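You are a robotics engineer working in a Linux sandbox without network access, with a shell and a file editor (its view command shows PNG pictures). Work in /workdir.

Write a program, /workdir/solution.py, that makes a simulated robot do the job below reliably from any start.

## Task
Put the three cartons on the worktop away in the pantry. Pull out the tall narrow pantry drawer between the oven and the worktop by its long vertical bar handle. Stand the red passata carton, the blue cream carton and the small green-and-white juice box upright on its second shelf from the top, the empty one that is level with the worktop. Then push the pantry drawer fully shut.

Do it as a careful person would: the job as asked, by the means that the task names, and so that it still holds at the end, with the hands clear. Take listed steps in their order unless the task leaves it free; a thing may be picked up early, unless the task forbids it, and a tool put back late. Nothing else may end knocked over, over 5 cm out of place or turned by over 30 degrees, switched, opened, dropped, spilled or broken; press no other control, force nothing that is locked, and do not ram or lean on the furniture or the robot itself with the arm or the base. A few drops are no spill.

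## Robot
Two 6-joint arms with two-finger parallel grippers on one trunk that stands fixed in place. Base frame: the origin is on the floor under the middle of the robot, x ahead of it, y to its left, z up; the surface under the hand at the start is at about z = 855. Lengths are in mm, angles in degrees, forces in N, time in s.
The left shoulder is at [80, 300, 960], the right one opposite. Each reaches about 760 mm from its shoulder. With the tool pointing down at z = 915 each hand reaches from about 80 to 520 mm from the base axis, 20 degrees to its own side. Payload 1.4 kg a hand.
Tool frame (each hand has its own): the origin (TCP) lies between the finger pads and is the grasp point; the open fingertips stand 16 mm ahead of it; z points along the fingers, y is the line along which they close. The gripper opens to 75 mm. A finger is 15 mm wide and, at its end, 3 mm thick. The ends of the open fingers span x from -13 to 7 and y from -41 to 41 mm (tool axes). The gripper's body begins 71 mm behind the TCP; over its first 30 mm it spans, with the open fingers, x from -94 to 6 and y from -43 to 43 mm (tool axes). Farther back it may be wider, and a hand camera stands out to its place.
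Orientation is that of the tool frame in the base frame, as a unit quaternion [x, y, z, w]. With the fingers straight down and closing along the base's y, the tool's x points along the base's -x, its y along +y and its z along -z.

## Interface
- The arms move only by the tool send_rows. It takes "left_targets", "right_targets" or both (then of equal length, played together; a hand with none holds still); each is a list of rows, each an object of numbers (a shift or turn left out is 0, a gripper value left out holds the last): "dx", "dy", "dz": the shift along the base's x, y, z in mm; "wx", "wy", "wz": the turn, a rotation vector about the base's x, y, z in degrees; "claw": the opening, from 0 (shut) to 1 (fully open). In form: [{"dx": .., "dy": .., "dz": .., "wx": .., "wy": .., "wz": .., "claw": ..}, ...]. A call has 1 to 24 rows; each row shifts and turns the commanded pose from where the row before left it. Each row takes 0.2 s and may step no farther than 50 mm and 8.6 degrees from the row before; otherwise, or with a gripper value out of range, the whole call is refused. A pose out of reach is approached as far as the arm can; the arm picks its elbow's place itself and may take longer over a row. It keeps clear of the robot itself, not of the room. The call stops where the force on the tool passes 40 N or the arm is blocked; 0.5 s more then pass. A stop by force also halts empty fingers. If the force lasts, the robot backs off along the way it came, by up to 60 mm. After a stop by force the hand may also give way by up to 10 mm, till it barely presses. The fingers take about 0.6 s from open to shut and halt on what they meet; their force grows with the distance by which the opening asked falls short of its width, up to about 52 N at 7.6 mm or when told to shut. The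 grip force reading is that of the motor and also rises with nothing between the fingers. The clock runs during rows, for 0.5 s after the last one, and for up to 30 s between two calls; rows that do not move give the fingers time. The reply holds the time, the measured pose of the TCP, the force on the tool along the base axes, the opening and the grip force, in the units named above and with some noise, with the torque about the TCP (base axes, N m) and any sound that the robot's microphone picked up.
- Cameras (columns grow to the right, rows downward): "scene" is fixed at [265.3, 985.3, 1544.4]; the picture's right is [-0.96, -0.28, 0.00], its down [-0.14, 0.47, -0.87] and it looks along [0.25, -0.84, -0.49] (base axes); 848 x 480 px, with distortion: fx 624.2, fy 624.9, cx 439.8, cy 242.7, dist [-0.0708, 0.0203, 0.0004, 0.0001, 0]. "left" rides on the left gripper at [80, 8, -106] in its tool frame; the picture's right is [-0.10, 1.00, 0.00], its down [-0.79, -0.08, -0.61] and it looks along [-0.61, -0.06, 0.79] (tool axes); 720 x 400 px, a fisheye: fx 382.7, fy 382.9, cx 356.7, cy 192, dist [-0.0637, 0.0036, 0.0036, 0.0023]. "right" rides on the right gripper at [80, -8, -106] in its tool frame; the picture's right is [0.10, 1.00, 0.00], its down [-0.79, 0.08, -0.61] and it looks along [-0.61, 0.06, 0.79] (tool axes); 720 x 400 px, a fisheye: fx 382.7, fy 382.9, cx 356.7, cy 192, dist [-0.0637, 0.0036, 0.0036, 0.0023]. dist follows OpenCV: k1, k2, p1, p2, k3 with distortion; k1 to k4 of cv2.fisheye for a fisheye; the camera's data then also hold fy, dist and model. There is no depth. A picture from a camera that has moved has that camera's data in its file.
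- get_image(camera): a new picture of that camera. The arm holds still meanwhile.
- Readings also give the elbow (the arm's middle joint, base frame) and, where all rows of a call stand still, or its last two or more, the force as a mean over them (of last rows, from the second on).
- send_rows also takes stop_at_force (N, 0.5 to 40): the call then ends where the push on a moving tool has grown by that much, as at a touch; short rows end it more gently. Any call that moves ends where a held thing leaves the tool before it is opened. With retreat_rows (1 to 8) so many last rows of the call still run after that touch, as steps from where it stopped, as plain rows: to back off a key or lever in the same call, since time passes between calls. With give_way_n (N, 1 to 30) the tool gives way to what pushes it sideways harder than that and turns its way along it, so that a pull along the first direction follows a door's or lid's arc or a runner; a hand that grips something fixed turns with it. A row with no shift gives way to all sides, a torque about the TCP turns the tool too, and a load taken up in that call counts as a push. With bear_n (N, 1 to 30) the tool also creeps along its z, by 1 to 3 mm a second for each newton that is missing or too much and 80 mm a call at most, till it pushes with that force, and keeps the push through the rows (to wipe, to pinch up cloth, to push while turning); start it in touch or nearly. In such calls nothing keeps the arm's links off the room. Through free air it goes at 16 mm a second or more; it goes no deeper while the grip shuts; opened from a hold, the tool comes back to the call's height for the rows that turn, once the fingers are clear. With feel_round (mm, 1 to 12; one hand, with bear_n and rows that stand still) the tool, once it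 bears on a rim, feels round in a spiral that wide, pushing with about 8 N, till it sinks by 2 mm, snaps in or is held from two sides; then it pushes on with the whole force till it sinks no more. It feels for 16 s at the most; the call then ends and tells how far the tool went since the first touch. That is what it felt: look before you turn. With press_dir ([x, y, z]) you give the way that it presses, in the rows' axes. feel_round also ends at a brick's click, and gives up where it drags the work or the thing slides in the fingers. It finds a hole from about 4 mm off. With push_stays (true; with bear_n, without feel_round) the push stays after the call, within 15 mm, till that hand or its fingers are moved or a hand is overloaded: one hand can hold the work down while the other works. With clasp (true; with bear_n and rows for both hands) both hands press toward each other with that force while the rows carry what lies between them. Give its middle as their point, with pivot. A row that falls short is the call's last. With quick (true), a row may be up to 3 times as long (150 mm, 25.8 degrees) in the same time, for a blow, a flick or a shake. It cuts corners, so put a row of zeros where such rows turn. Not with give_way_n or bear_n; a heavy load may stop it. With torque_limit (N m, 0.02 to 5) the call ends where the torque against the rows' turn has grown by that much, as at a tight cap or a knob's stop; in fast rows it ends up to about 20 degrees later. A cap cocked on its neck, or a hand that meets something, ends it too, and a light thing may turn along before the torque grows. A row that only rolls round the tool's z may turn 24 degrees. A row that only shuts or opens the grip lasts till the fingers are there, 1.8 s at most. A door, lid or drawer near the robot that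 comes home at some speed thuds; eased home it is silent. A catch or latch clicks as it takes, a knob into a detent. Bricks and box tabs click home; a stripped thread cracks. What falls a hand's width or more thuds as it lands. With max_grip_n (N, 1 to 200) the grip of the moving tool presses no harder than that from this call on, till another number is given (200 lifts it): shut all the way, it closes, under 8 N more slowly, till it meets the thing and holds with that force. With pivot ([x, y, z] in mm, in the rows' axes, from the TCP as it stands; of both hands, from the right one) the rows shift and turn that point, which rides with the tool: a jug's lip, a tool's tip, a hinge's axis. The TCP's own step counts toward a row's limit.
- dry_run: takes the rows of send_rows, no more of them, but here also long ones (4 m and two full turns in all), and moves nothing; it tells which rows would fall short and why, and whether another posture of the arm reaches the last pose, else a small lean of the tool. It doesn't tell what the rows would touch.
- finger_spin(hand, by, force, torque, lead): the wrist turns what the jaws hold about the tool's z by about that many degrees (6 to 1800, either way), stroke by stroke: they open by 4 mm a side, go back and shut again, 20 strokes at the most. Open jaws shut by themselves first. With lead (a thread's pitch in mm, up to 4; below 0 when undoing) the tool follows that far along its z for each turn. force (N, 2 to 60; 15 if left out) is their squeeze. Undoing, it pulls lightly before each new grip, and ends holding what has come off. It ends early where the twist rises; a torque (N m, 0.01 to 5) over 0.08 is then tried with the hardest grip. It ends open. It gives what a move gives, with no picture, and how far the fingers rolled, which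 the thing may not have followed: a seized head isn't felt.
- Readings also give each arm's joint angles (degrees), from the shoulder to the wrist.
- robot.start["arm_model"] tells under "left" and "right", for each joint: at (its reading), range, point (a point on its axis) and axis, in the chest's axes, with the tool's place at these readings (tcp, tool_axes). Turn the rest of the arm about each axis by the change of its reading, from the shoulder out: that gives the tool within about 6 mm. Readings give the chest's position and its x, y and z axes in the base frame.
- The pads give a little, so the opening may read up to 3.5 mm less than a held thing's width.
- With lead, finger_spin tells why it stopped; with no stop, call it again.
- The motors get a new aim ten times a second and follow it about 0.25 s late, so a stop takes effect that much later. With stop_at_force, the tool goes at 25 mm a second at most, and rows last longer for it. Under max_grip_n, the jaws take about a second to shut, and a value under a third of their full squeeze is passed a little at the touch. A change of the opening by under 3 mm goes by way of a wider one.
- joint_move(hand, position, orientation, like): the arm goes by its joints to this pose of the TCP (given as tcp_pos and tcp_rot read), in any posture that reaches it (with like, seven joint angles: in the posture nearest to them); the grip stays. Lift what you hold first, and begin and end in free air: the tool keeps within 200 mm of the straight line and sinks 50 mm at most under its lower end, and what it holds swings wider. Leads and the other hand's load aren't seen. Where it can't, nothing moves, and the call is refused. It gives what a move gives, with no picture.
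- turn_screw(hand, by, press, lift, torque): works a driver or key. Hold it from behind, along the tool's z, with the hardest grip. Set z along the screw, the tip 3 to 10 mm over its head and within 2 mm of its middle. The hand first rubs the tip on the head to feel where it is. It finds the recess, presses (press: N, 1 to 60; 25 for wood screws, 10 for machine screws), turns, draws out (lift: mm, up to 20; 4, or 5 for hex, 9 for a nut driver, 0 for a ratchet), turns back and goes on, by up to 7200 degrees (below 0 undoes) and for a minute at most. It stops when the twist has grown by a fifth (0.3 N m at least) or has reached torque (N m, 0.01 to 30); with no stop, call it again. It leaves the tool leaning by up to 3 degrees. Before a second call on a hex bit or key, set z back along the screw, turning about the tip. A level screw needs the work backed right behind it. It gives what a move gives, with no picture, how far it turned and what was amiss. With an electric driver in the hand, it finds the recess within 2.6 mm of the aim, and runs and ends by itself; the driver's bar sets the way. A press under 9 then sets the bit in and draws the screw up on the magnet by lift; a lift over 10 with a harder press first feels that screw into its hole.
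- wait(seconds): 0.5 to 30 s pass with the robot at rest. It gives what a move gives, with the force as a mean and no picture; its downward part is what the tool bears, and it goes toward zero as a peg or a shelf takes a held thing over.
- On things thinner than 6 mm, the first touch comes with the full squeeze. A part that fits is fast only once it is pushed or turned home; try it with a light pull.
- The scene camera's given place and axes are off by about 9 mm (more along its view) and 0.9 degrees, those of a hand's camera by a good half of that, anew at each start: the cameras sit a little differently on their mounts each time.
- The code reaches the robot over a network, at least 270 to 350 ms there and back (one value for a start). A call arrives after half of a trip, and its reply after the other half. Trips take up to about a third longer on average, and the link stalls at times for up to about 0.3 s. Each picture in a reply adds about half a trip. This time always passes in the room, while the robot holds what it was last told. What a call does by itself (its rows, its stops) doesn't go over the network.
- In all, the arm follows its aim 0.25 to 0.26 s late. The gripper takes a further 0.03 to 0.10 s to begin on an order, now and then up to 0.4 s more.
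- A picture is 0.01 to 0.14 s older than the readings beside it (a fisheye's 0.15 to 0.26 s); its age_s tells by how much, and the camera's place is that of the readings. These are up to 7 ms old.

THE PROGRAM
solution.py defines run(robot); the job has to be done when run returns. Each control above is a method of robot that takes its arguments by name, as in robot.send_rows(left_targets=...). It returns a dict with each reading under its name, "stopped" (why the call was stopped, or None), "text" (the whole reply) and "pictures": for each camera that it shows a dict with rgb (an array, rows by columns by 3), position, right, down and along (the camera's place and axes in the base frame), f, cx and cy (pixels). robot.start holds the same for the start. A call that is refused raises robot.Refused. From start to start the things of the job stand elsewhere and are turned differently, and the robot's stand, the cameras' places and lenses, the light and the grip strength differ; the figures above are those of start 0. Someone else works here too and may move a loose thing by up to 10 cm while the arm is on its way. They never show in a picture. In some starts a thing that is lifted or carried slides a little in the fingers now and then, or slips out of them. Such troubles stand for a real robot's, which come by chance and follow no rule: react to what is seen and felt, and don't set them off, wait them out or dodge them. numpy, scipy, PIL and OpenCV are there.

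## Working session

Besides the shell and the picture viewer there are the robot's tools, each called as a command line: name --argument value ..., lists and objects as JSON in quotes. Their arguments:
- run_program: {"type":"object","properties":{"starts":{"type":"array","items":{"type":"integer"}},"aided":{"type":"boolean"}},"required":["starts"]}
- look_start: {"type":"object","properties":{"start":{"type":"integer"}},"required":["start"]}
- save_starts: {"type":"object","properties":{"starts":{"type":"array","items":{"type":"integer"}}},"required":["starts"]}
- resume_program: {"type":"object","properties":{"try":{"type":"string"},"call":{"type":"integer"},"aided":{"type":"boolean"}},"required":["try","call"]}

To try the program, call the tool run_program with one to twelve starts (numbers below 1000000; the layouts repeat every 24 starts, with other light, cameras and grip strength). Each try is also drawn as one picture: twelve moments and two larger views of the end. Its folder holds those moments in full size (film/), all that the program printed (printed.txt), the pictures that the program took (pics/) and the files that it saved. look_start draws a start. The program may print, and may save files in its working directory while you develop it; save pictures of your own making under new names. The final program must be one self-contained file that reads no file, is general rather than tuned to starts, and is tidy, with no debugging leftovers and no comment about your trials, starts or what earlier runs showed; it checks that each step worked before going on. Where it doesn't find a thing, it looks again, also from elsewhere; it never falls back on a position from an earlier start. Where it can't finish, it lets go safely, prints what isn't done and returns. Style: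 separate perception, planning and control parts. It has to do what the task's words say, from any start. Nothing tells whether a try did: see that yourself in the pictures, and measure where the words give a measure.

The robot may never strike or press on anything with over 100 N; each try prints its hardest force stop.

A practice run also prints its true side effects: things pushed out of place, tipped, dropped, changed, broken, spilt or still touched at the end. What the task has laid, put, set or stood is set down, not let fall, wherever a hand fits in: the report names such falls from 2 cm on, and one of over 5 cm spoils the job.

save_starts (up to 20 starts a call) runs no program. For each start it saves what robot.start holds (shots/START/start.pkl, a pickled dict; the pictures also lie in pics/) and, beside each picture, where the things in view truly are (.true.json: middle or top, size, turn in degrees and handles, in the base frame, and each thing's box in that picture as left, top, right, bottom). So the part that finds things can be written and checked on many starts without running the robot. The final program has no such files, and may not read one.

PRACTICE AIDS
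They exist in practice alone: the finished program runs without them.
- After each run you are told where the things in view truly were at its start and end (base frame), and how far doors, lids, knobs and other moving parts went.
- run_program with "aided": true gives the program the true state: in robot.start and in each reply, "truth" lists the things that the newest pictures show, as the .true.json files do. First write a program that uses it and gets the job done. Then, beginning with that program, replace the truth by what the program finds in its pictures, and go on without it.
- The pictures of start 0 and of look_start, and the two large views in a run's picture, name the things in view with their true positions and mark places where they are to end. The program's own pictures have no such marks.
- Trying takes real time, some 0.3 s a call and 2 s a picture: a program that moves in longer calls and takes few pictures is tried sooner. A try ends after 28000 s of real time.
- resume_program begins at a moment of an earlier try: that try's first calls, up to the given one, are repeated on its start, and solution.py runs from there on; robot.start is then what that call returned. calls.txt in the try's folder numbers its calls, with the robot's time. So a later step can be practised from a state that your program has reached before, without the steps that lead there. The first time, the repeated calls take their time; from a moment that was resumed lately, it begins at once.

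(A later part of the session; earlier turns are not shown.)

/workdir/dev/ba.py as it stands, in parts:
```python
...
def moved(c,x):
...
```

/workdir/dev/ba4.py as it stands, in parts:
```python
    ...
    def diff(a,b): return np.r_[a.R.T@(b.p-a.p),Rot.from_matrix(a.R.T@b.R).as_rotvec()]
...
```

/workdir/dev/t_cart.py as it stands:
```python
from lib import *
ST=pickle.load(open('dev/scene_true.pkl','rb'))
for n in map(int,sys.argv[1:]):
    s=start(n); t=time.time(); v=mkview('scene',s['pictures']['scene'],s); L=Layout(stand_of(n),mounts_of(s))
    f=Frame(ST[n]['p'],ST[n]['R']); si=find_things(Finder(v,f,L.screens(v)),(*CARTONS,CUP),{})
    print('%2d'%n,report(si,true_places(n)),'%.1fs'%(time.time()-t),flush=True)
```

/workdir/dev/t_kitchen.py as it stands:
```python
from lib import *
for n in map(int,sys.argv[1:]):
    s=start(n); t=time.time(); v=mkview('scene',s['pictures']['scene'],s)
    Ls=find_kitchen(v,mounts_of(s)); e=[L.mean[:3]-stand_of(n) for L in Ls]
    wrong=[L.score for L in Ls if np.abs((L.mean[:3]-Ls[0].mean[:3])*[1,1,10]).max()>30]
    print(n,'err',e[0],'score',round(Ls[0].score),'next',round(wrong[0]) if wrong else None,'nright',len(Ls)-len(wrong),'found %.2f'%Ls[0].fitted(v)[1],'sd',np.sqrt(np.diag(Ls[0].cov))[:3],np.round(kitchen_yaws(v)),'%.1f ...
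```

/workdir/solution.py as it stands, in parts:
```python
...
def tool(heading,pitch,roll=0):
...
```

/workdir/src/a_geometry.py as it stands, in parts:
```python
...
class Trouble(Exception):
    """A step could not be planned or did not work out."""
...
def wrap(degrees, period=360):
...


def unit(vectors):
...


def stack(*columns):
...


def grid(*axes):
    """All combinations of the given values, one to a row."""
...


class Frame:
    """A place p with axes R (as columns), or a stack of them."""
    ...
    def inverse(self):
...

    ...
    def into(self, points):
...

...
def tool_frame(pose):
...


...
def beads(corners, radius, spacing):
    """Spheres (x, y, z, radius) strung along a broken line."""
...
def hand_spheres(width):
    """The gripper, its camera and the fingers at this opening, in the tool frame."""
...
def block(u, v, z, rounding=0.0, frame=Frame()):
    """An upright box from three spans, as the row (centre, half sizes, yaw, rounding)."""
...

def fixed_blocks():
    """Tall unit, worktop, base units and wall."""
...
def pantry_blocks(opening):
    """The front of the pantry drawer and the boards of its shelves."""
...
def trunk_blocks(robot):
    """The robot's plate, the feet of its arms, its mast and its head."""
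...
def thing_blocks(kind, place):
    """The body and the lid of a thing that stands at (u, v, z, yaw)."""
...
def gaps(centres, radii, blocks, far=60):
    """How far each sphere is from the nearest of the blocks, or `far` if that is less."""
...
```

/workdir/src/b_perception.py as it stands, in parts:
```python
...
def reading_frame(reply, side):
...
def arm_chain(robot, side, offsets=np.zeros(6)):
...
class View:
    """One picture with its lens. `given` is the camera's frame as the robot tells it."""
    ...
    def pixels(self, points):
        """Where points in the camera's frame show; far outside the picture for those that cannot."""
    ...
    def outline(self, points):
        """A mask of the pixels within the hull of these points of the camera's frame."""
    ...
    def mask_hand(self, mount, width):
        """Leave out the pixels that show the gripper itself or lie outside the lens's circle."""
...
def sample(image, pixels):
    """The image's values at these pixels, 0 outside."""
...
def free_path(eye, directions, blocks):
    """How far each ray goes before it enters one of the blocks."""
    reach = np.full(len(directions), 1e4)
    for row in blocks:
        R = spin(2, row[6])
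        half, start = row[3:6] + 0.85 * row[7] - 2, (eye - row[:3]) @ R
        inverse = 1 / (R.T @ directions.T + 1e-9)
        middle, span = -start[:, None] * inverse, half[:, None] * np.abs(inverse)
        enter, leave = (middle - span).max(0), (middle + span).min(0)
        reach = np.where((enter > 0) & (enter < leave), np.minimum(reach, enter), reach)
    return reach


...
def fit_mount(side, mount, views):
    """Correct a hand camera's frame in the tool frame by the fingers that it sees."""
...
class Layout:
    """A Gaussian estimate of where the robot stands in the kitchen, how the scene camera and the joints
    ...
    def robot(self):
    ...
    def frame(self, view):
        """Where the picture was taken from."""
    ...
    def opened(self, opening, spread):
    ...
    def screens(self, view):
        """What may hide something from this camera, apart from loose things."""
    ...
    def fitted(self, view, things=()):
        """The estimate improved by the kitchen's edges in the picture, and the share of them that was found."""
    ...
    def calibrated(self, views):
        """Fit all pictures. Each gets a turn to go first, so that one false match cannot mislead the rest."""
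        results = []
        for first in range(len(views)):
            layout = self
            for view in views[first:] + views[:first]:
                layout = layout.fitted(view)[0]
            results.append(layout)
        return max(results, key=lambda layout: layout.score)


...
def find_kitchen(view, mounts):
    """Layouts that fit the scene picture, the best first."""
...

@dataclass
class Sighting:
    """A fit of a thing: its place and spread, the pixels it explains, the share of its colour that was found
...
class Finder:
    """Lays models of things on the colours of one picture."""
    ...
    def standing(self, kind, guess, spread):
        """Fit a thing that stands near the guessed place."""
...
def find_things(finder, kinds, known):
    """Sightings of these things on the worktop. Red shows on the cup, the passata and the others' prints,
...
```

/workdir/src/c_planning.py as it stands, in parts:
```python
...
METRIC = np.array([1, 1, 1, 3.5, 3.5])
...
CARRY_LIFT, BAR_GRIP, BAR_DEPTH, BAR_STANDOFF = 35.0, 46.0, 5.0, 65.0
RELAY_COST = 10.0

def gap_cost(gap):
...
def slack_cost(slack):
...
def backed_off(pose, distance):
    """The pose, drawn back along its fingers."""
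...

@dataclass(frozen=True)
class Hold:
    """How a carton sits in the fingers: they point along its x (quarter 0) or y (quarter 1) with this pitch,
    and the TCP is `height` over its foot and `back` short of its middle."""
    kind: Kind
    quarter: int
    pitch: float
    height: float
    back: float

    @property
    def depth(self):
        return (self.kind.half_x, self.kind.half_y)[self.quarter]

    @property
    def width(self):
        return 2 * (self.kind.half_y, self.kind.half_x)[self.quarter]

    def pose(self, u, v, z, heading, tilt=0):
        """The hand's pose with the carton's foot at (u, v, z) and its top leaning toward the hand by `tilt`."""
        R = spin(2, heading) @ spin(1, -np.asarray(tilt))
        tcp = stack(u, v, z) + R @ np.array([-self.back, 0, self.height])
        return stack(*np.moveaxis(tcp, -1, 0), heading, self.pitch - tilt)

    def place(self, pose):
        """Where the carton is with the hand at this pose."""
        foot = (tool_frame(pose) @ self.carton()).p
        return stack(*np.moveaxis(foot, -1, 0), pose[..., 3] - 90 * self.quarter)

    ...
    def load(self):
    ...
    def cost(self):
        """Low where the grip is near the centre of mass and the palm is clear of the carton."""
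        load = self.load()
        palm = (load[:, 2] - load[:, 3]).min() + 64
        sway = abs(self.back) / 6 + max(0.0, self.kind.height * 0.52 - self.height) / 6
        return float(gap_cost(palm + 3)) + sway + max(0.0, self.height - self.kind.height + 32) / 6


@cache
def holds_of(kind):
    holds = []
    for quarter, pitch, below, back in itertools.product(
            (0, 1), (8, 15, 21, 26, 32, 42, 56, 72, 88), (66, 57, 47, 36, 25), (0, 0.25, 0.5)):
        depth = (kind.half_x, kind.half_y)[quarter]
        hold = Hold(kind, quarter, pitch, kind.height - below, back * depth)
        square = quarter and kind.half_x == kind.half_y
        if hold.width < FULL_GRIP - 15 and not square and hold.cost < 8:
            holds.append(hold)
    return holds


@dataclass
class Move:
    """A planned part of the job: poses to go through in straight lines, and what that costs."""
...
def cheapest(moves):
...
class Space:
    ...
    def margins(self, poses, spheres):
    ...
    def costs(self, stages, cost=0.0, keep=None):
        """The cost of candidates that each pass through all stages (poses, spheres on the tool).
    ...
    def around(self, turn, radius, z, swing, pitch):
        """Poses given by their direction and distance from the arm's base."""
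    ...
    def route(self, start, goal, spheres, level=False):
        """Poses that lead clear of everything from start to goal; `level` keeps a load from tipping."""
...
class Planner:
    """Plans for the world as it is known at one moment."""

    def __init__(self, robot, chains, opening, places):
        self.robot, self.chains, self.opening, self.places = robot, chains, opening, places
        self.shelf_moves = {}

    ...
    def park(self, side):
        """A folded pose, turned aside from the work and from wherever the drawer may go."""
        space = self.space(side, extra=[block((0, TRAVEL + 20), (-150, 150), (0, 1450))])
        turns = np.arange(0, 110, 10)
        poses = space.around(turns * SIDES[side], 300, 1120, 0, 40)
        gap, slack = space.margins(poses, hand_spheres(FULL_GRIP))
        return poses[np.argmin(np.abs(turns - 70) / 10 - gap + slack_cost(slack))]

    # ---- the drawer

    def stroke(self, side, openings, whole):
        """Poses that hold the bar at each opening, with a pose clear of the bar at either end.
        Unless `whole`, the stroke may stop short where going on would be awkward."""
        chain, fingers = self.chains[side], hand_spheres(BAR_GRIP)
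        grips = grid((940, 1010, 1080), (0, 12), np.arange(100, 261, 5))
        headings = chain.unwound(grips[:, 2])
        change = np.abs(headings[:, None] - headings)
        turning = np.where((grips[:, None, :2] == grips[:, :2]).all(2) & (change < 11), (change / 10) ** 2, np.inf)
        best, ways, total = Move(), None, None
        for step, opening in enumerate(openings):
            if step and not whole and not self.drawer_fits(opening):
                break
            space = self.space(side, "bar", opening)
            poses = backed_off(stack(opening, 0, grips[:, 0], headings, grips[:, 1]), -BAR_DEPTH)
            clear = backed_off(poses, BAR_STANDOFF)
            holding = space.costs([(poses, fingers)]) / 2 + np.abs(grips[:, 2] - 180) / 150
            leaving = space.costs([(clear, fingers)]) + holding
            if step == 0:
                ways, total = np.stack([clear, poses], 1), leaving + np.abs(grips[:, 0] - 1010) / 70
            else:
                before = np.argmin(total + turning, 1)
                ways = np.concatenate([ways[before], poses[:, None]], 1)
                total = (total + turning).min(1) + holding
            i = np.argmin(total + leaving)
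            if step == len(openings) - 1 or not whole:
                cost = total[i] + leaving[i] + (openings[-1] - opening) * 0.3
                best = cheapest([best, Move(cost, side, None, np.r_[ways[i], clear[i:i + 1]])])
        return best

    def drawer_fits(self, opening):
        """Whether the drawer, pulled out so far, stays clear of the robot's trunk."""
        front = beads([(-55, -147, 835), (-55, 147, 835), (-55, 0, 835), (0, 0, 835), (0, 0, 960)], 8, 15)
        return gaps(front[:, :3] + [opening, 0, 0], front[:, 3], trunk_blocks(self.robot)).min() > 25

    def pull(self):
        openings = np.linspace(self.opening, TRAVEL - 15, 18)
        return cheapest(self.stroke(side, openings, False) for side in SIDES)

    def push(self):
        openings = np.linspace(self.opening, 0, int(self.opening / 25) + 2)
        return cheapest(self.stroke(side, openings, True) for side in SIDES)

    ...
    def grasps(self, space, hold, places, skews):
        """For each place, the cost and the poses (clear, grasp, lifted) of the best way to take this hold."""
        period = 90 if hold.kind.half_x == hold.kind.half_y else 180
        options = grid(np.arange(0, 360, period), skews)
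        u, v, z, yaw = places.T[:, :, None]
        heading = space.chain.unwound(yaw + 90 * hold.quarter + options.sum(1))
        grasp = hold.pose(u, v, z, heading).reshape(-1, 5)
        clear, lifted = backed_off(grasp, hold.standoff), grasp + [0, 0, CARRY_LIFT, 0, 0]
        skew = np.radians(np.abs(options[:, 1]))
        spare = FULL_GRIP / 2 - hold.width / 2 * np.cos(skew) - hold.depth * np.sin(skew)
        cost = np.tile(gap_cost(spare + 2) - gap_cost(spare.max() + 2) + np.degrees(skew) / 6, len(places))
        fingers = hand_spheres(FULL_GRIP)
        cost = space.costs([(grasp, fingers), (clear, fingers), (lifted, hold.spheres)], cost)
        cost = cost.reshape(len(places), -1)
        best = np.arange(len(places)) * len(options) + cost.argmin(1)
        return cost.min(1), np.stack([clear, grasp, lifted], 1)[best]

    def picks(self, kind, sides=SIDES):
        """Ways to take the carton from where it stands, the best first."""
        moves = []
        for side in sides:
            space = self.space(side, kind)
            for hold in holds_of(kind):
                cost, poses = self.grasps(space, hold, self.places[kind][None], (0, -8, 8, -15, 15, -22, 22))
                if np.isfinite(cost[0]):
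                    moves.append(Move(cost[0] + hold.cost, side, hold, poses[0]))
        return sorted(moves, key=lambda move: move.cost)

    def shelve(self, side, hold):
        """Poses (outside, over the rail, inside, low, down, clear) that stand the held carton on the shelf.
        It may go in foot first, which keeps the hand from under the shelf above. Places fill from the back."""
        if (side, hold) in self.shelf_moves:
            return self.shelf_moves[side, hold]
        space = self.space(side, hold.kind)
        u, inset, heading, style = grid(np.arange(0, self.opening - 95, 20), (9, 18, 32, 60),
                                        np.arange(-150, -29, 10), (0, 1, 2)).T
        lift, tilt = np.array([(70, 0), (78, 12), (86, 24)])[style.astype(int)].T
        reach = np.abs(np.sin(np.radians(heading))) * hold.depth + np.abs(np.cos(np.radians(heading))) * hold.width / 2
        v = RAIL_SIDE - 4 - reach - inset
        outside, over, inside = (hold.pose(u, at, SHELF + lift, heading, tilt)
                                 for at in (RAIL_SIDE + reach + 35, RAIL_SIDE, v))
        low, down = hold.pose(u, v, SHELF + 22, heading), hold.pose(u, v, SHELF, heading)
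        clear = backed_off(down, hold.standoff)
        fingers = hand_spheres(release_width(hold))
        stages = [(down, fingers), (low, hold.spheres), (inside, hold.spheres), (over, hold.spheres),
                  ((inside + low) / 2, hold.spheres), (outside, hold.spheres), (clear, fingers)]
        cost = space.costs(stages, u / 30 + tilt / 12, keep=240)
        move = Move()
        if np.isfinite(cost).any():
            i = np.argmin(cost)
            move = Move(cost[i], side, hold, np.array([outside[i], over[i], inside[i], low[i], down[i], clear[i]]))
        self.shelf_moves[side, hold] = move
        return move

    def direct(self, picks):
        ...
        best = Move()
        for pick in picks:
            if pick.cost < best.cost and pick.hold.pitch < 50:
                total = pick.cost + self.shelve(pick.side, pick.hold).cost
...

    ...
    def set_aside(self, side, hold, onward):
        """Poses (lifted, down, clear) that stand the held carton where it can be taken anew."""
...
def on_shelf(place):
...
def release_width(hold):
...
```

```bash
cd /workdir
python3 - <<'EOF'
s=open('src/c_planning.py').read()
a=s.index('@dataclass(frozen=True)\nclass Hold'); b=s.index('    def pose(self, u, v, z, heading, tilt')
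s=s[:a]+'''@dataclass(frozen=True)
class Hold:
    """How a carton sits in the fingers: they head `twist` off its x with this pitch,
    and the TCP is `height` over its foot and `back` short of its middle."""
    kind: Kind
    twist: float
    pitch: float
    height: float
    back: float

    @property
    def by_lid(self):
        return self.height > self.kind.height

    @property
    def depth(self):
        return LID_RADIUS if self.by_lid else self.kind.half_y if self.twist else self.kind.half_x

    @property
    def width(self):
        return 2 * (LID_RADIUS if self.by_lid else self.kind.half_x if self.twist else self.kind.half_y)

'''+s[b:]
s=s.replace("90 * self.quarter","self.twist").replace("90 * hold.quarter","hold.twist")
a=s.index('@cache\ndef holds_of'); b=s.index('@dataclass\nclass Move')
s=s[:a]+'''@cache
def holds_of(kind):
    """Holds on the body, and on the lid for a carton that offers no two faces."""
    holds = [Hold(kind, twist, pitch, kind.height - below, back * (kind.half_y if twist else kind.half_x))
             for twist, pitch, below, back in itertools.product(
                 (0, 90), (8, 15, 21, 26, 32, 42, 56, 72, 88), (66, 57, 47, 36, 25), (0, 0.25, 0.5))]
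    holds += [Hold(kind, twist, pitch, kind.height + 10 + min(pitch, 35) / 5, back)
              for twist, (pitch, back) in itertools.product(
                  range(0, 180, 15), ((-4, 7), (0, 4), (10, 0), (25, 0), (45, 0)))]
    return [hold for hold in holds if hold.width < FULL_GRIP - 15 and hold.cost < 8 + LID_COST * hold.by_lid]


'''+s[b:]
s=s.replace("RELAY_COST = 10.0","RELAY_COST, LID_COST = 10.0, 12.0")
s=s.replace('''        sway = abs(self.back) / 6 + max(0.0, self.kind.height * 0.52 - self.height) / 6
        return float(gap_cost(palm + 3)) + sway + max(0.0, self.height - self.kind.height + 32) / 6
''','''        if self.by_lid:
            return LID_COST + self.back / 2
        sway = abs(self.back) / 6 + max(0.0, self.kind.height * 0.52 - self.height) / 6
        return float(gap_cost(palm + 3)) + sway + max(0.0, self.height - self.kind.height + 32) / 6
''')
s=s.replace('''        period = 90 if hold.kind.half_x == hold.kind.half_y else 180
        options = grid(np.arange(0, 360, period), skews)
''','''        options = grid((0, 180), [skew for skew in skews if abs(skew) < 6 or not hold.by_lid])
''')
s=s.replace("(0, -8, 8, -15, 15, -22, 22)","(0, -5, 5, -10, 10, -16, 16, -22, 22)")
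s=s.replace('''        if (side, hold) in self.shelf_moves:
            return self.shelf_moves[side, hold]
        space = self.space(side, hold.kind)
''','''        if hold.by_lid or hold.pitch > 50:
            return Move()
        key = (side, hold.kind, hold.width, hold.pitch, hold.height, hold.back)
        if key not in self.shelf_moves:
            self.shelf_moves[key] = self.search_shelf(side, hold)
        return replace(self.shelf_moves[key], hold=hold)

    def search_shelf(self, side, hold):
        space = self.space(side, hold.kind)
''')
s=s.replace('''        cost = space.costs(stages, u / 30 + tilt / 12, keep=240)
        move = Move()
        if np.isfinite(cost).any():
            i = np.argmin(cost)
            move = Move(cost[i], side, hold, np.array([outside[i], over[i], inside[i], low[i], down[i], clear[i]]))
        self.shelf_moves[side, hold] = move
        return move
''','''        cost = space.costs(stages, self.crowding(hold, u) + tilt / 12, keep=240)
        i = np.argmin(cost)
        return Move(cost[i], side, hold, np.array([outside[i], over[i], inside[i], low[i], down[i], clear[i]]))

    def crowding(self, hold, u):
        """The cost of leaving too little of the shelf to the cartons still to come."""
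        shelved = [place[0] for place in self.places.values() if on_shelf(place)]
        ends = np.sort(stack(-60, *shelved, u, self.opening - 45), 1)
        stretches, to_come = np.diff(ends, axis=1), len(CARTONS) - 1 - len(shelved)
        if not to_come:
            return np.zeros(len(u))
        spacing = -np.sort(-np.concatenate([stretches / (n + 2) for n in range(to_come)], 1), 1)[:, to_come - 1]
        return 10 * np.exp((82 - spacing) / 10)
''')
s=s.replace("if pick.cost < best.cost and pick.hold.pitch < 50:","if pick.cost < best.cost:")
s=s.replace(" It may go in foot first, which keeps the hand from under the shelf above. Places fill from the back."," It may go in foot first, which keeps the hand from under the shelf above.")
s=s.replace("np.arange(0, self.opening - 95, 20)","np.arange(0, self.opening - 95, 15)")
s=s.replace("gaps(front[:, :3] + [opening, 0, 0], front[:, 3], trunk_blocks(self.robot)).min() > 25","gaps(front[:, :3] + [opening, 0, 0], front[:, 3], trunk_blocks(self.robot)).min() > 12")
s=s.replace("front = beads([(-55, -147, 835), (-55, 147, 835), (-55, 0, 835), (0, 0, 835), (0, 0, 960)], 8, 15)","front = beads([(-58, -140, 835), (-58, 140, 835), (-58, 0, 835), (0, 0, 835), (0, 0, 960)], 8, 15)")
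s=s.replace("np.linspace(self.opening, TRAVEL - 15, 18)","np.linspace(self.opening, TRAVEL - 15, 35)").replace("holding = space.costs([(poses, fingers)]) / 2 + np.abs(grips[:, 2] - 180) / 150","holding = space.costs([(poses, fingers)]) / 4 + np.abs(grips[:, 2] - 180) / 300").replace("leaving = space.costs([(clear, fingers)]) + holding","leaving = space.costs([(clear, fingers)]) + 2 * holding")
s=s.replace("int(self.opening / 25) + 2","int(self.opening / 12.5) + 2").replace("(change < 11), (change / 10) ** 2","(change < 6), change / 15")
# idle arm as obstacle, viewpoints
s=s.replace('''    def __init__(self, robot, chains, opening, places):
        self.robot, self.chains, self.opening, self.places = robot, chains, opening, places
''','''    def __init__(self, layout, places):
        self.robot, self.opening, self.places = layout.robot, max(layout.opening, 0.0), places
        self.chains, self.mounts = {side: layout.chain(side) for side in SIDES}, layout.mounts
''')
s=s.replace('''    # ---- the drawer
''','''    def viewpoint(self, space, lens, targets, near, earlier=(), distance=450):
        """A pose well clear of everything, not far from `near`, whose camera sees many of the targets from
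        about this distance and is turned otherwise than at the earlier poses."""
        rng = np.random.default_rng(len(earlier))
        poses = space.around(*rng.uniform((-100, 180, 900, -55, 5), (100, 680, 1230, 55, 85), (9000, 5)).T)
        cameras = tool_frame(poses) @ self.mounts[space.side]
        local = cameras.into(targets)
        ranges = np.linalg.norm(local, axis=-1)
        shown = sample(cv2.blur(lens.free, (41, 41), borderType=cv2.BORDER_CONSTANT), lens.pixels(local))
        shown = shown * np.exp(-np.log(ranges / distance) ** 2)
        cost = np.linalg.norm((poses - near) * METRIC, axis=1) / 150
        for pose in earlier:
            cost += 6 * np.exp(-np.linalg.norm((poses - pose) * METRIC, axis=1) / 150)
        slack = space.chain.slack(space.chain.readings(tool_frame(poses)))
        best = np.argsort(cost + slack_cost(slack - 4) - 20 * shown.mean(1))[:600]
        gap, slack = space.margins(poses[best], hand_spheres(FULL_GRIP))
        eyes = np.repeat(cameras.p[best], len(targets), 0)
        paths = free_path(eyes, unit(np.tile(targets, (len(best), 1)) - eyes), space.blocks[:SOLID_BLOCKS])
        shown = shown[best] * (paths.reshape(len(best), -1) > ranges[best] - 15)
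        cost = cost[best] + slack_cost(slack - 4) + gap_cost(gap - 26) - 20 * shown.mean(1)
        if not np.isfinite(cost).any():
            raise Trouble(f"no free viewpoint for the {space.side} hand")
        return poses[best[np.argmin(cost)]]

    # ---- the drawer
''')
s=s.replace("RELAY_COST, LID_COST","SOLID_BLOCKS = len(fixed_blocks() + pantry_blocks(0))\nOVER_WORKTOP = block((WALL, WORKTOP_FRONT), (172, 1000), (WORKTOP, WORKTOP + 135))\nRELAY_COST, LID_COST")
open('src/c_planning.py','w').write(s)
s=open('src/b_perception.py').read()
s=s.replace('''        inverse = 1 / (R.T @ directions.T + 1e-9)
        middle, span = -start[:, None] * inverse, half[:, None] * np.abs(inverse)
''','''        inverse = 1 / (R.T @ directions.T + 1e-9)
        middle, span = -np.atleast_2d(start).T * inverse, half[:, None] * np.abs(inverse)
''')
s+='''def merged(old, new):
    """What is known of a thing's place after a new sighting. A sure one far from the old means it was moved."""
    if old is None:
        return new
    change = new.place - old.place
    change[3] = wrap(change[3], 180)
    loose = np.hypot(old.spread, 2)
    both = np.hypot(loose, new.spread)
    if np.linalg.norm(change[:2]) > 2 * both[:2].max():
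        return new if new.sure else old
    gain = loose ** 2 / both ** 2
    if abs(change[3]) > 2 * both[3]:
        gain[3] = np.round(gain[3])
    return replace(new, place=old.place + gain * change, spread=loose * new.spread / both)


'''
open('src/b_perception.py','w').write(s)
EOF
cat > src/d_control.py <<'EOF'
# ======================================================================================================
# Control
# ======================================================================================================

FREE_PACE, CARRY_PACE, FINE_PACE, HOME_PACE = 38.0, 24.0, 13.0, 5.0  # mm a row


class Blocked(Trouble):
    """A move ended before its last row."""


class Rig:
    """Moves the arms and takes pictures. Rows are relative, so it keeps track of each hand's aim."""

    def __init__(self, robot):
        self.robot, self.reply = robot, robot.start
        self.as_read = {side: arm_chain(Frame(), side) for side in SIDES}
        self.aims = {side: reading_frame(robot.start, side) for side in SIDES}

    def readings(self, side):
        return self.as_read[side].readings(reading_frame(self.reply, side))

    def aimed(self, side):
        return self.as_read[side].readings(self.aims[side])

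    def width(self, side):
        return self.reply[f"{side}_grip_width"]

    def view(self, camera, pictures=None):
        pictures = pictures or self.robot.get_image(camera=camera)["pictures"]
        view = View(camera, pictures[camera])
        view.readings = {side: self.readings(side) for side in SIDES}
        return view

    def send(self, side, rows, **options):
        self.reply = self.robot.send_rows(**{f"{side}_targets": rows}, **options)
        reason = self.reply["stopped"] or next((key for key in self.reply if "out of reach" in key), None)
        if reason:
            self.aims[side] = reading_frame(self.reply, side)
            raise Blocked(f"the {side} arm stopped: {reason}")

    @staticmethod
    def row(start, end):
        turn = Rotation.from_matrix(end.R @ start.R.T).as_rotvec(degrees=True)
        return dict(zip(("dx", "dy", "dz", "wx", "wy", "wz"), map(float, (*(end.p - start.p), *turn))))

    def follow(self, side, chain, poses, pace, **options):
        """Go through the poses in straight lines, easing in and out of each call."""
        corners = np.vstack([chain.pose(chain.tool(self.aimed(side))), poses])
        line = [np.linspace(a, b, int(np.linalg.norm((b - a) * METRIC) / 4) + 2)[1:]
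                for a, b in zip(corners, corners[1:])]
        joints = np.vstack([self.aimed(side), chain.readings(tool_frame(np.concatenate(line)))])
        tools = self.as_read[side].tool(joints)
        turns = np.degrees(Rotation.from_matrix(tools.R[1:] @ np.swapaxes(tools.R[:-1], 1, 2)).magnitude())
        effort = np.max([np.linalg.norm(np.diff(tools.p, axis=0), axis=1), 5.5 * turns,
                         4.5 * np.abs(np.diff(joints, axis=0)).max(1)], 0)
        clock = np.r_[0, np.cumsum(effort + 1e-6)] / pace
        for start, end in itertools.pairwise(np.linspace(0, clock[-1], int(clock[-1] / 21) + 2)):
            count = int(np.ceil(end - start)) + 2
            speeds = np.minimum(3, np.minimum(np.arange(1, count + 1), np.arange(count, 0, -1)))
            times = start + (end - start) * np.cumsum(speeds) / speeds.sum()
            rows = []
            for readings in np.transpose([np.interp(times, clock, joint) for joint in joints.T]):
                aim = self.as_read[side].tool(readings)
                rows.append(self.row(self.aims[side], aim))
                self.aims[side] = aim
            self.send(side, rows, **options)

    def settle(self, side, within=2.0):
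        """Make up for what the soft joints leave between the hand and its aim."""
        for _ in range(3):
            row = self.row(reading_frame(self.reply, side), self.aims[side])
            shift, turn = np.linalg.norm(np.reshape(list(row.values()), (2, 3)), axis=1)
            if shift < within and turn < within / 2:
                return
            share = 0.9 * min(1, 20 / (shift + 1e-9), 4 / (turn + 1e-9))
            self.send(side, [{key: share * value for key, value in row.items()}, {}])

    def grip(self, side, width):
        """Set the fingers' opening and return what it reads then."""
        self.send(side, [{"claw": float(width / FULL_GRIP)}, {}])
        return self.width(side)


EOF
cat > src/e_job.py <<'EOF'
# ======================================================================================================
# The job
# ======================================================================================================

PANTRY_MARKS = grid([PANTRY_FRONT + 10], (-230, -145, 0, 165), (880, 1100, 1440))
CORNER_MARKS = np.array([(0, 0, 750), (0, 0, 1000), (-40, 160, 750), (-40, 160, 1000), (-40, -145, 875),
                         (-90, 180, 860), (-90, 400, 860), (-90, 400, 677), (-350, 180, 865)], float)
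WORKTOP_MARKS = grid((-480, -360, -240, -130), (210, 330, 450, 570, 690), [WORKTOP + 60])


class Job:
    def __init__(self, robot):
        self.rig = Rig(robot)
        self.start = {camera: self.rig.view(camera, robot.start["pictures"]) for camera in ("scene", *SIDES)}
        self.layout, self.things, self.held = None, {}, {}
        self.parked, self.watched = set(), {side: [] for side in SIDES}

    # ---- looking

    @property
    def places(self):
        return {kind: seen.place for kind, seen in self.things.items()}

    @property
    def left_over(self):
        return [kind for kind in CARTONS if kind not in self.things or not on_shelf(self.things[kind].place)]

    def planner(self):
        return Planner(self.layout, self.places)

    def picture(self, camera):
        """A new picture, from whose edges the layout has learnt."""
        view = self.rig.view(camera)
        if camera != "scene":
            mount = self.layout.mounts[camera]
            view.mask_hand(mount, self.rig.width(camera))
            if camera in self.held:
                view.free[view.outline(mount.into(self.held[camera].load()[:, :3]))] = 0
        blocks = [row for kind, place in self.places.items() for row in thing_blocks(kind, place)]
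        self.layout = self.layout.fitted(view, blocks)[0]
        return view

    def finder(self, view):
        return Finder(view, self.layout.frame(view), self.layout.screens(view))

    def note_things(self, view):
        """Update the things on the worktop from a picture, and return their sightings."""
        kinds = [kind for kind in (*self.left_over, CUP) if all(hold.kind != kind for hold in self.held.values())]
        sightings = find_things(self.finder(view), kinds, self.places)
        for kind, seen in sightings.items():
            self.things[kind] = merged(self.things.get(kind), seen)
        return sightings

    def watch(self, side, targets, near=None, distance=450, anew=True):
        """Bring a hand's camera to bear on the targets."""
        self.make_way(side)
        planner = self.planner()
        space = self.space(side, extra=[OVER_WORKTOP])
        near = self.pose(side) if near is None else near
        pose = planner.viewpoint(space, self.start[side], targets, near, self.watched[side] * anew, distance)
        self.watched[side].append(pose)
        self.travel(side, pose, high=True)

    # ---- moving about

    def pose(self, side):
        chain = self.layout.chain(side)
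        return chain.pose(chain.tool(self.rig.aimed(side)))

    def space(self, side, without=None, extra=()):
        other = next(other for other in SIDES if other != side)
        arm = self.layout.chain(other).blocks(self.rig.readings(other))
        return self.planner().space(side, without, extra=[*extra, *arm])

    def go(self, side, poses, pace, **options):
        self.parked.discard(side)
        self.rig.follow(side, self.layout.chain(side), poses, pace, **options)

    def travel(self, side, goal, high=False):
        """Go round all obstacles to the goal; if `high`, over anything that may stand on the worktop."""
        hold, start = self.held.get(side), self.pose(side)
        spheres = hold.spheres if hold else hand_spheres(round(self.rig.width(side)))
        space = self.space(side, extra=[OVER_WORKTOP] * high)
        if high and space.margins(np.array([start, goal]), spheres)[0].min() < 5:
            space = self.space(side)
        self.go(side, space.route(start, goal, spheres, level=bool(hold)), CARRY_PACE if hold else FREE_PACE)

    def park(self, side):
        if side not in self.parked:
            self.travel(side, self.planner().park(side), high=True)
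            self.parked.add(side)

    def make_way(self, side):
        self.park(next(other for other in SIDES if other != side))

    # ---- finding everything

    def survey(self):
        mounts = {side: reading_frame(self.rig.reply, side).inverse() @ self.start[side].given for side in SIDES}
        for side in SIDES:
            self.start[side].mask_hand(mounts[side], FULL_GRIP)
        guesses = find_kitchen(self.start["scene"], mounts)[:5]
        self.layout = max((guess.fitted(self.start["right"])[0] for guess in guesses), key=lambda guess: guess.score)
        self.layout = next(guess for guess in guesses if guess.fitted(self.start["right"])[0].score == self.layout.score)
        for side in SIDES:
            self.rig.settle(side)
            self.go(side, self.pose(side) + [[0, 0, 90, 0, 0], [0, 0, 170, 0, -32]], CARRY_PACE)
        self.parked.add("right")
        views = self.calibrate("left", [PANTRY_MARKS, CORNER_MARKS] * 2)
        views += self.calibrate("right", [WORKTOP_MARKS, CORNER_MARKS, PANTRY_MARKS, WORKTOP_MARKS, WORKTOP_MARKS])
        self.park("right")
        for view in [self.picture("scene")] + views[-5:]:
            self.note_things(view)

    def calibrate(self, side, subjects):
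        views = []
        for targets in subjects:
            self.watch(side, targets)
            views.append(self.rig.view(side))
        mount = self.layout.mounts[side] = fit_mount(side, self.layout.mounts[side], views)
        for view in views + [self.start[side]]:
            view.mask_hand(mount, FULL_GRIP)
        self.layout = self.layout.calibrated(views + [self.start[side]])
        return views

    def look_for(self, kind):
        for side in ("right", "right", "left", "right", "right"):
            if kind not in self.things:
                self.watch(side, WORKTOP_MARKS)
                self.note_things(self.picture(side))
                self.note_things(self.picture("scene"))
        if kind not in self.things:
            raise Trouble(f"the {kind.name} is nowhere to be seen")

    # ---- the drawer

    def take_bar(self, plan):
        """Grip the handle bar for the stroke that plan(planner) gives, and return that stroke."""
        side = plan(self.planner()).side
        if side is None:
            raise Trouble("no arm can work the pantry drawer")
        self.make_way(side)
        for _ in range(3):
            move = plan(self.planner(), [side])
            self.travel(side, move.poses[0], high=True)
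            self.rig.settle(side)
            self.picture(side)
            move = plan(self.planner(), [side])
            self.rig.grip(side, BAR_GRIP)
            self.travel(side, move.poses[0])
            self.go(side, move.poses[1:2], FINE_PACE)
            self.rig.settle(side, 3)
            if abs(self.rig.grip(side, 0) - 2 * BAR_RADIUS) < 6:
                return move
            self.rig.grip(side, BAR_GRIP)
            self.go(side, move.poses[:1], FINE_PACE)
        raise Trouble("the fingers do not catch the pantry's handle")

    def leave_bar(self, side):
        """Let go of the bar, draw back and measure how far the drawer is open."""
        bar = (self.layout.chain(side).tool(self.rig.readings(side)) @ Frame((0, 0, -BAR_DEPTH))).p
        self.layout = self.layout.opened(max(bar[0], 0), 8)
        self.rig.grip(side, BAR_GRIP)
        self.go(side, backed_off(self.pose(side), BAR_STANDOFF), FINE_PACE)
        self.rig.grip(side, FULL_GRIP) if self.space(side).margins(self.pose(side)[None], hand_spheres(FULL_GRIP))[0][0] > 15 else None
        self.picture(side)
        self.picture("scene")

    def open_pantry(self):
        move = self.take_bar(Planner.pull)
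        self.go(move.side, move.poses[2:5], HOME_PACE * 1.5)
        self.go(move.side, move.poses[5:-1], FINE_PACE * 1.3)
        self.leave_bar(move.side)

    def shut_pantry(self):
        move = self.take_bar(Planner.push)
        self.go(move.side, move.poses[2:-5], FINE_PACE * 1.3)
        try:
            self.go(move.side, np.vstack([move.poses[-5:-1], move.poses[-2] - [6, 0, 0, 0, 0]]), HOME_PACE)
        except Blocked:
            pass
        self.leave_bar(move.side)
        self.park(move.side)

    # ---- the cartons

    def choose(self):
        """The next pick, and the places to set the carton down on if it cannot go straight to the shelf."""
        planner = self.planner()
        picks = {kind: planner.picks(kind) for kind in self.left_over}
        direct = cheapest(planner.direct(picks[kind]) for kind in picks)
        if direct.cost < 28:
            return direct, None
        for kind in sorted(picks, key=lambda kind: (kind != getattr(direct.hold, "kind", None), picks[kind][0].cost if picks[kind] else np.inf)):
            onward = planner.onward(kind)
            relayed = planner.relayed(picks[kind], onward)
            if relayed.cost < direct.cost:
                return relayed, onward
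            if np.isfinite(direct.cost):
                return direct, None
        raise Trouble("no carton can be brought to the shelf")

    def regrasp(self, pick):
        """The same hold, planned for where the carton is now known to be."""
        space = self.planner().space(pick.side, pick.hold.kind)
        cost, poses = self.planner().grasps(space, pick.hold, self.places[pick.hold.kind][None], SKEWS)
        return replace(pick, cost=cost[0], poses=poses[0])

    def approach(self, pick):
        """Come up to the carton, looking on the way. Returns the corrected pick, or None if it needs planning anew."""
        side, kind = pick.side, pick.hold.kind
        planned = self.places[kind]
        self.watch(side, planned[:3] + grid((-50, 0, 50), (-50, 0, 50), (20, 120)), pick.poses[0] + [0, 0, 100, 0, 15], 280, False)
        self.rig.grip(side, FULL_GRIP)
        self.note_things(self.picture(side))
        for _ in range(3):
            pick = self.regrasp(pick)
            if not np.isfinite(pick.cost) or np.linalg.norm(self.places[kind][:2] - planned[:2]) > 25:
                return None
            self.travel(side, pick.poses[0])
            self.rig.settle(side)
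            seen = self.note_things(self.picture(side)).get(kind)
            if seen is None:
                return None
            pick = self.regrasp(pick)
            if np.isfinite(pick.cost) and np.linalg.norm((pick.poses[0] - self.pose(side)) * METRIC) < 25:
                return pick
        return None

    def take(self, pick):
        side, hold = pick.side, pick.hold
        clear, grasp, lifted = pick.poses
        self.go(side, [clear, grasp], FINE_PACE)
        self.rig.settle(side)
        if abs(self.rig.grip(side, 0) - hold.width) > 7:
            self.rig.grip(side, FULL_GRIP)
            self.go(side, [clear], FINE_PACE)
            return False
        if hold.by_lid:
            hold = replace(hold, twist=grasp[3] - self.places[hold.kind][3])
        self.held[side] = hold
        del self.things[hold.kind]
        self.picture(side)
        self.go(side, [lifted], FINE_PACE)
        self.picture(side)
        return True

    def stand(self, side, down, clear):
        """Lower the held carton until it stands, let go and draw back."""
        hold = self.held[side]
        self.rig.settle(side)
        self.picture(side)
        try:
            self.go(side, [down - [0, 0, 4, 0, 0]], HOME_PACE, stop_at_force=20)
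        except Blocked:
            pass
        self.rig.grip(side, release_width(hold))
        del self.held[side]
        self.things[hold.kind] = Sighting(hold.place(down), np.full(4, 6.0), 0, 0, 0)
        self.go(side, [clear], FINE_PACE)
        seen = self.finder(self.picture(side)).standing(hold.kind, hold.place(down), np.array([8, 8, 2, 10]))
        if seen.usable:
            self.things[hold.kind] = seen

    def deliver(self, side, onward):
        hold = self.held[side]
        move = self.planner().shelve(side, hold) if onward is None else Move()
        if np.isfinite(move.cost):
            self.travel(side, move.poses[0])
            self.rig.settle(side)
            self.picture(side)
            self.go(side, move.poses[:1], FINE_PACE)
            self.go(side, move.poses[1:3], FINE_PACE * 0.7)
            self.go(side, move.poses[3:4], FINE_PACE * 0.7)
        else:
            move = self.planner().set_aside(side, hold, onward or self.planner().onward(hold.kind))
            self.travel(side, move.poses[0])
        self.stand(side, *move.poses[-2:])

    def put_cartons_away(self):
        for _ in range(14):
            if not self.left_over:
                return
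            for kind in self.left_over:
                self.look_for(kind)
            pick, onward = self.choose()
            pick = self.approach(pick)
            if pick and self.take(pick):
                self.deliver(pick.side, onward)
        raise Trouble("too many attempts")


def run(robot):
    job = Job(robot)
    job.survey()
    job.open_pantry()
    job.put_cartons_away()
    job.shut_pantry()
EOF
python3 - <<'EOF'
s=open('/workdir/src/c_planning.py').read()
s=s.replace("(0, -5, 5, -10, 10, -16, 16, -22, 22))","SKEWS)").replace("RELAY_COST, LID_COST =","SKEWS = (0, -5, 5, -10, 10, -16, 16, -22, 22)\nRELAY_COST, LID_COST =")
s=s.replace("def pull(self):","def pull(self, sides=SIDES):").replace("def push(self):","def push(self, sides=SIDES):").replace("False) for side in SIDES)","False) for side in sides)").replace("True) for side in SIDES)","True) for side in sides)")
open('/workdir/src/c_planning.py','w').write(s)
EOF
cat > build.sh <<'EOF'
#!/bin/bash
cd /workdir; cat src/[a-e]_*.py > solution.py
if [ "$1" = dev ]; then cat dev/hook.py $2 >> solution.py; fi
python3 -c "import ast;ast.parse(open('solution.py').read())" && wc -l solution.py
EOF
chmod +x build.sh
cat > dev/hook.py <<'EOF'


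# ---------------- dev hook (not part of the final program) ----------------
import pickle as _pickle, time as _time, traceback as _tb
np.set_printoptions(linewidth=220, suppress=True, precision=1)
_LOG = []; _G = {}
_NAMES = {'passata carton': PASSATA, 'double cream carton': CREAM, 'juice box': JUICE, 'red cup': CUP}
def _short(a):
    if isinstance(a, Move): return f'Move({a.cost:.1f} {a.side} {_short(a.hold)})'
    if isinstance(a, Hold): return f'[{a.kind.name} t{a.twist:.0f} p{a.pitch:.0f} h{a.height:.0f} b{a.back:.0f}]'
    if isinstance(a, Kind): return a.name
    if isinstance(a, np.ndarray): return str(a) if a.size < 7 else '[..]'
    if isinstance(a, (tuple, list)): return '(' + ','.join(_short(x) for x in a[:3]) + ')'
    if isinstance(a, View): return a.camera
    if isinstance(a, Sighting): return f'{a.place} m{a.match:.2f} s{a.shown:.2f}'
    if isinstance(a, dict): return '{' + '; '.join(f'{_short(k)}: {_short(v)}' for k, v in a.items()) + '}'
    if isinstance(a, float): return f'{a:.1f}'
    return getattr(a, '__name__', None) or str(a)[:60]
def _truth(reply):
    out = {}
    for t in reply.get('truth') or []:
        if t['name'] == 'narrow pantry drawer':
            if 'K' not in _G:
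                u = unit(np.array(t['axis'], float)); o = np.array(t['handles'][0]) * [1, 1, 0] - u * t['now']
                _G['K'] = Frame(o, np.array([u, [-u[1], u[0], 0], [0, 0, 1]]).T)
            out['op'] = t['now']
    for t in reply.get('truth') or []:
        if t['name'] in _NAMES and 'K' in _G:
            K = _G['K']; a = np.degrees(np.arctan2(K.R[1, 0], K.R[0, 0]))
            out[t['name'].split()[-2]] = np.r_[K.into(np.array([t['centre']], float))[0, :2], t['foot_top_z'][0], wrap(t['yaw'] - a, 180), t['tilt']]
    return out
class _Spy:
    def __init__(s, robot):
        s._r = robot; s.start = robot.start; s.n = 0; s.Refused = robot.Refused; s._keep('start', {}, robot.start); _truth(robot.start)
    def _keep(s, name, kw, r):
        e = {k: v for k, v in r.items() if k not in ('pictures', 'arm_model')}
        e['pictures'] = {c: {**p, 'rgb': cv2.imencode('.png', np.asarray(p['rgb']))[1]} for c, p in (r.get('pictures') or {}).items()}
        job = _G.get('job')
        st = None
        if job is not None and job.layout is not None:
            st = dict(mean=job.layout.mean, cov=job.layout.cov, mounts={k: (m.p, m.R) for k, m in job.layout.mounts.items()},
                      places={k.name: p for k, p in job.places.items()}, held={k: (h.kind.name, h.twist, h.pitch, h.height, h.back) for k, h in job.held.items()})
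        _LOG.append(dict(name=name, kw=kw, reply=e, state=st, stack=list(_G.get('stack', []))))
    def __getattr__(s, name):
        def call(**kw):
            r = getattr(s._r, name)(**kw); s.n += 1; s._keep(name, kw, r); pad = '  ' * len(_G.get('stack', []))
            if name == 'send_rows':
                side = 'left' if 'left_targets' in kw else 'right'; job = _G['job']; aim = job.rig.aims[side]; got = reading_frame(r, side)
                K = job.layout.robot.R if job.layout else np.eye(3)
                print(f"{pad}#{s.n} t{r['time_s']:.0f} {side[0]} n{len(kw[side + '_targets'])} at", job.pose(side) if job.layout else '', 'err', K @ (got.p - aim.p), 'rot %.1f' % np.degrees(Rotation.from_matrix(got.R @ aim.R.T).magnitude()),
                      'F', K @ r[side + '_contact_force'], 'w', r[side + '_grip_width'], r[side + '_finger_force'], r['stopped'] or '', *[f'{k}={v}' for k, v in r.items() if 'sound' in k or 'reach' in k or 'heard' in k])
            else:
                print(f'{pad}#{s.n} {name}', kw, 'TRUTH', _short(_truth(r)))
            return r
        return call
def _trace(cls, names):
    for name in names:
        def wrapped(self, *a, _f=getattr(cls, name), _n=name, **k):
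            st = _G.setdefault('stack', []); pad = '  ' * len(st); t = _time.process_time()
            if _n not in _QUIET: print(f'{pad}> {_n}', *map(_short, a))
            st.append(_n)
            try: r = _f(self, *a, **k)
            except Exception as e:
                print(f'{pad}! {_n} {e!r}'); raise
            finally: st.pop()
            if _n == 'picture': print(f'{pad}  layout', self.layout.mean[:3], self.layout.mean[Layout.PARTS[a[0]]], 'op %.1f' % self.layout.opening)
            elif r is not None and _n != 'calibrate': print(f'{pad}< {_n} cpu {_time.process_time() - t:.1f}', _short(r))
            return r
        setattr(cls, name, wrapped)
_QUIET = {'picture', 'note_things', 'regrasp'}
_SKIP = {'pose', 'space', 'go', 'planner', 'finder', 'make_way', 'travel', 'park'}
_trace(Job, [n for n, f in vars(Job).items() if callable(f) and not n.startswith('_') and n not in _SKIP])
_init = Job.__init__
def _init2(self, robot): _G['job'] = self; self.layout = None; _init(self, robot)
Job.__init__ = _init2
_run = run
def run(robot):
    try: _run(_Spy(robot))
    except Exception: print(_tb.format_exc())
    finally:
        print('CPU', _time.process_time()); _pickle.dump(_LOG, open('log.pkl', 'wb'))
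EOF
./build.sh dev
```

```text
1773 solution.py
```

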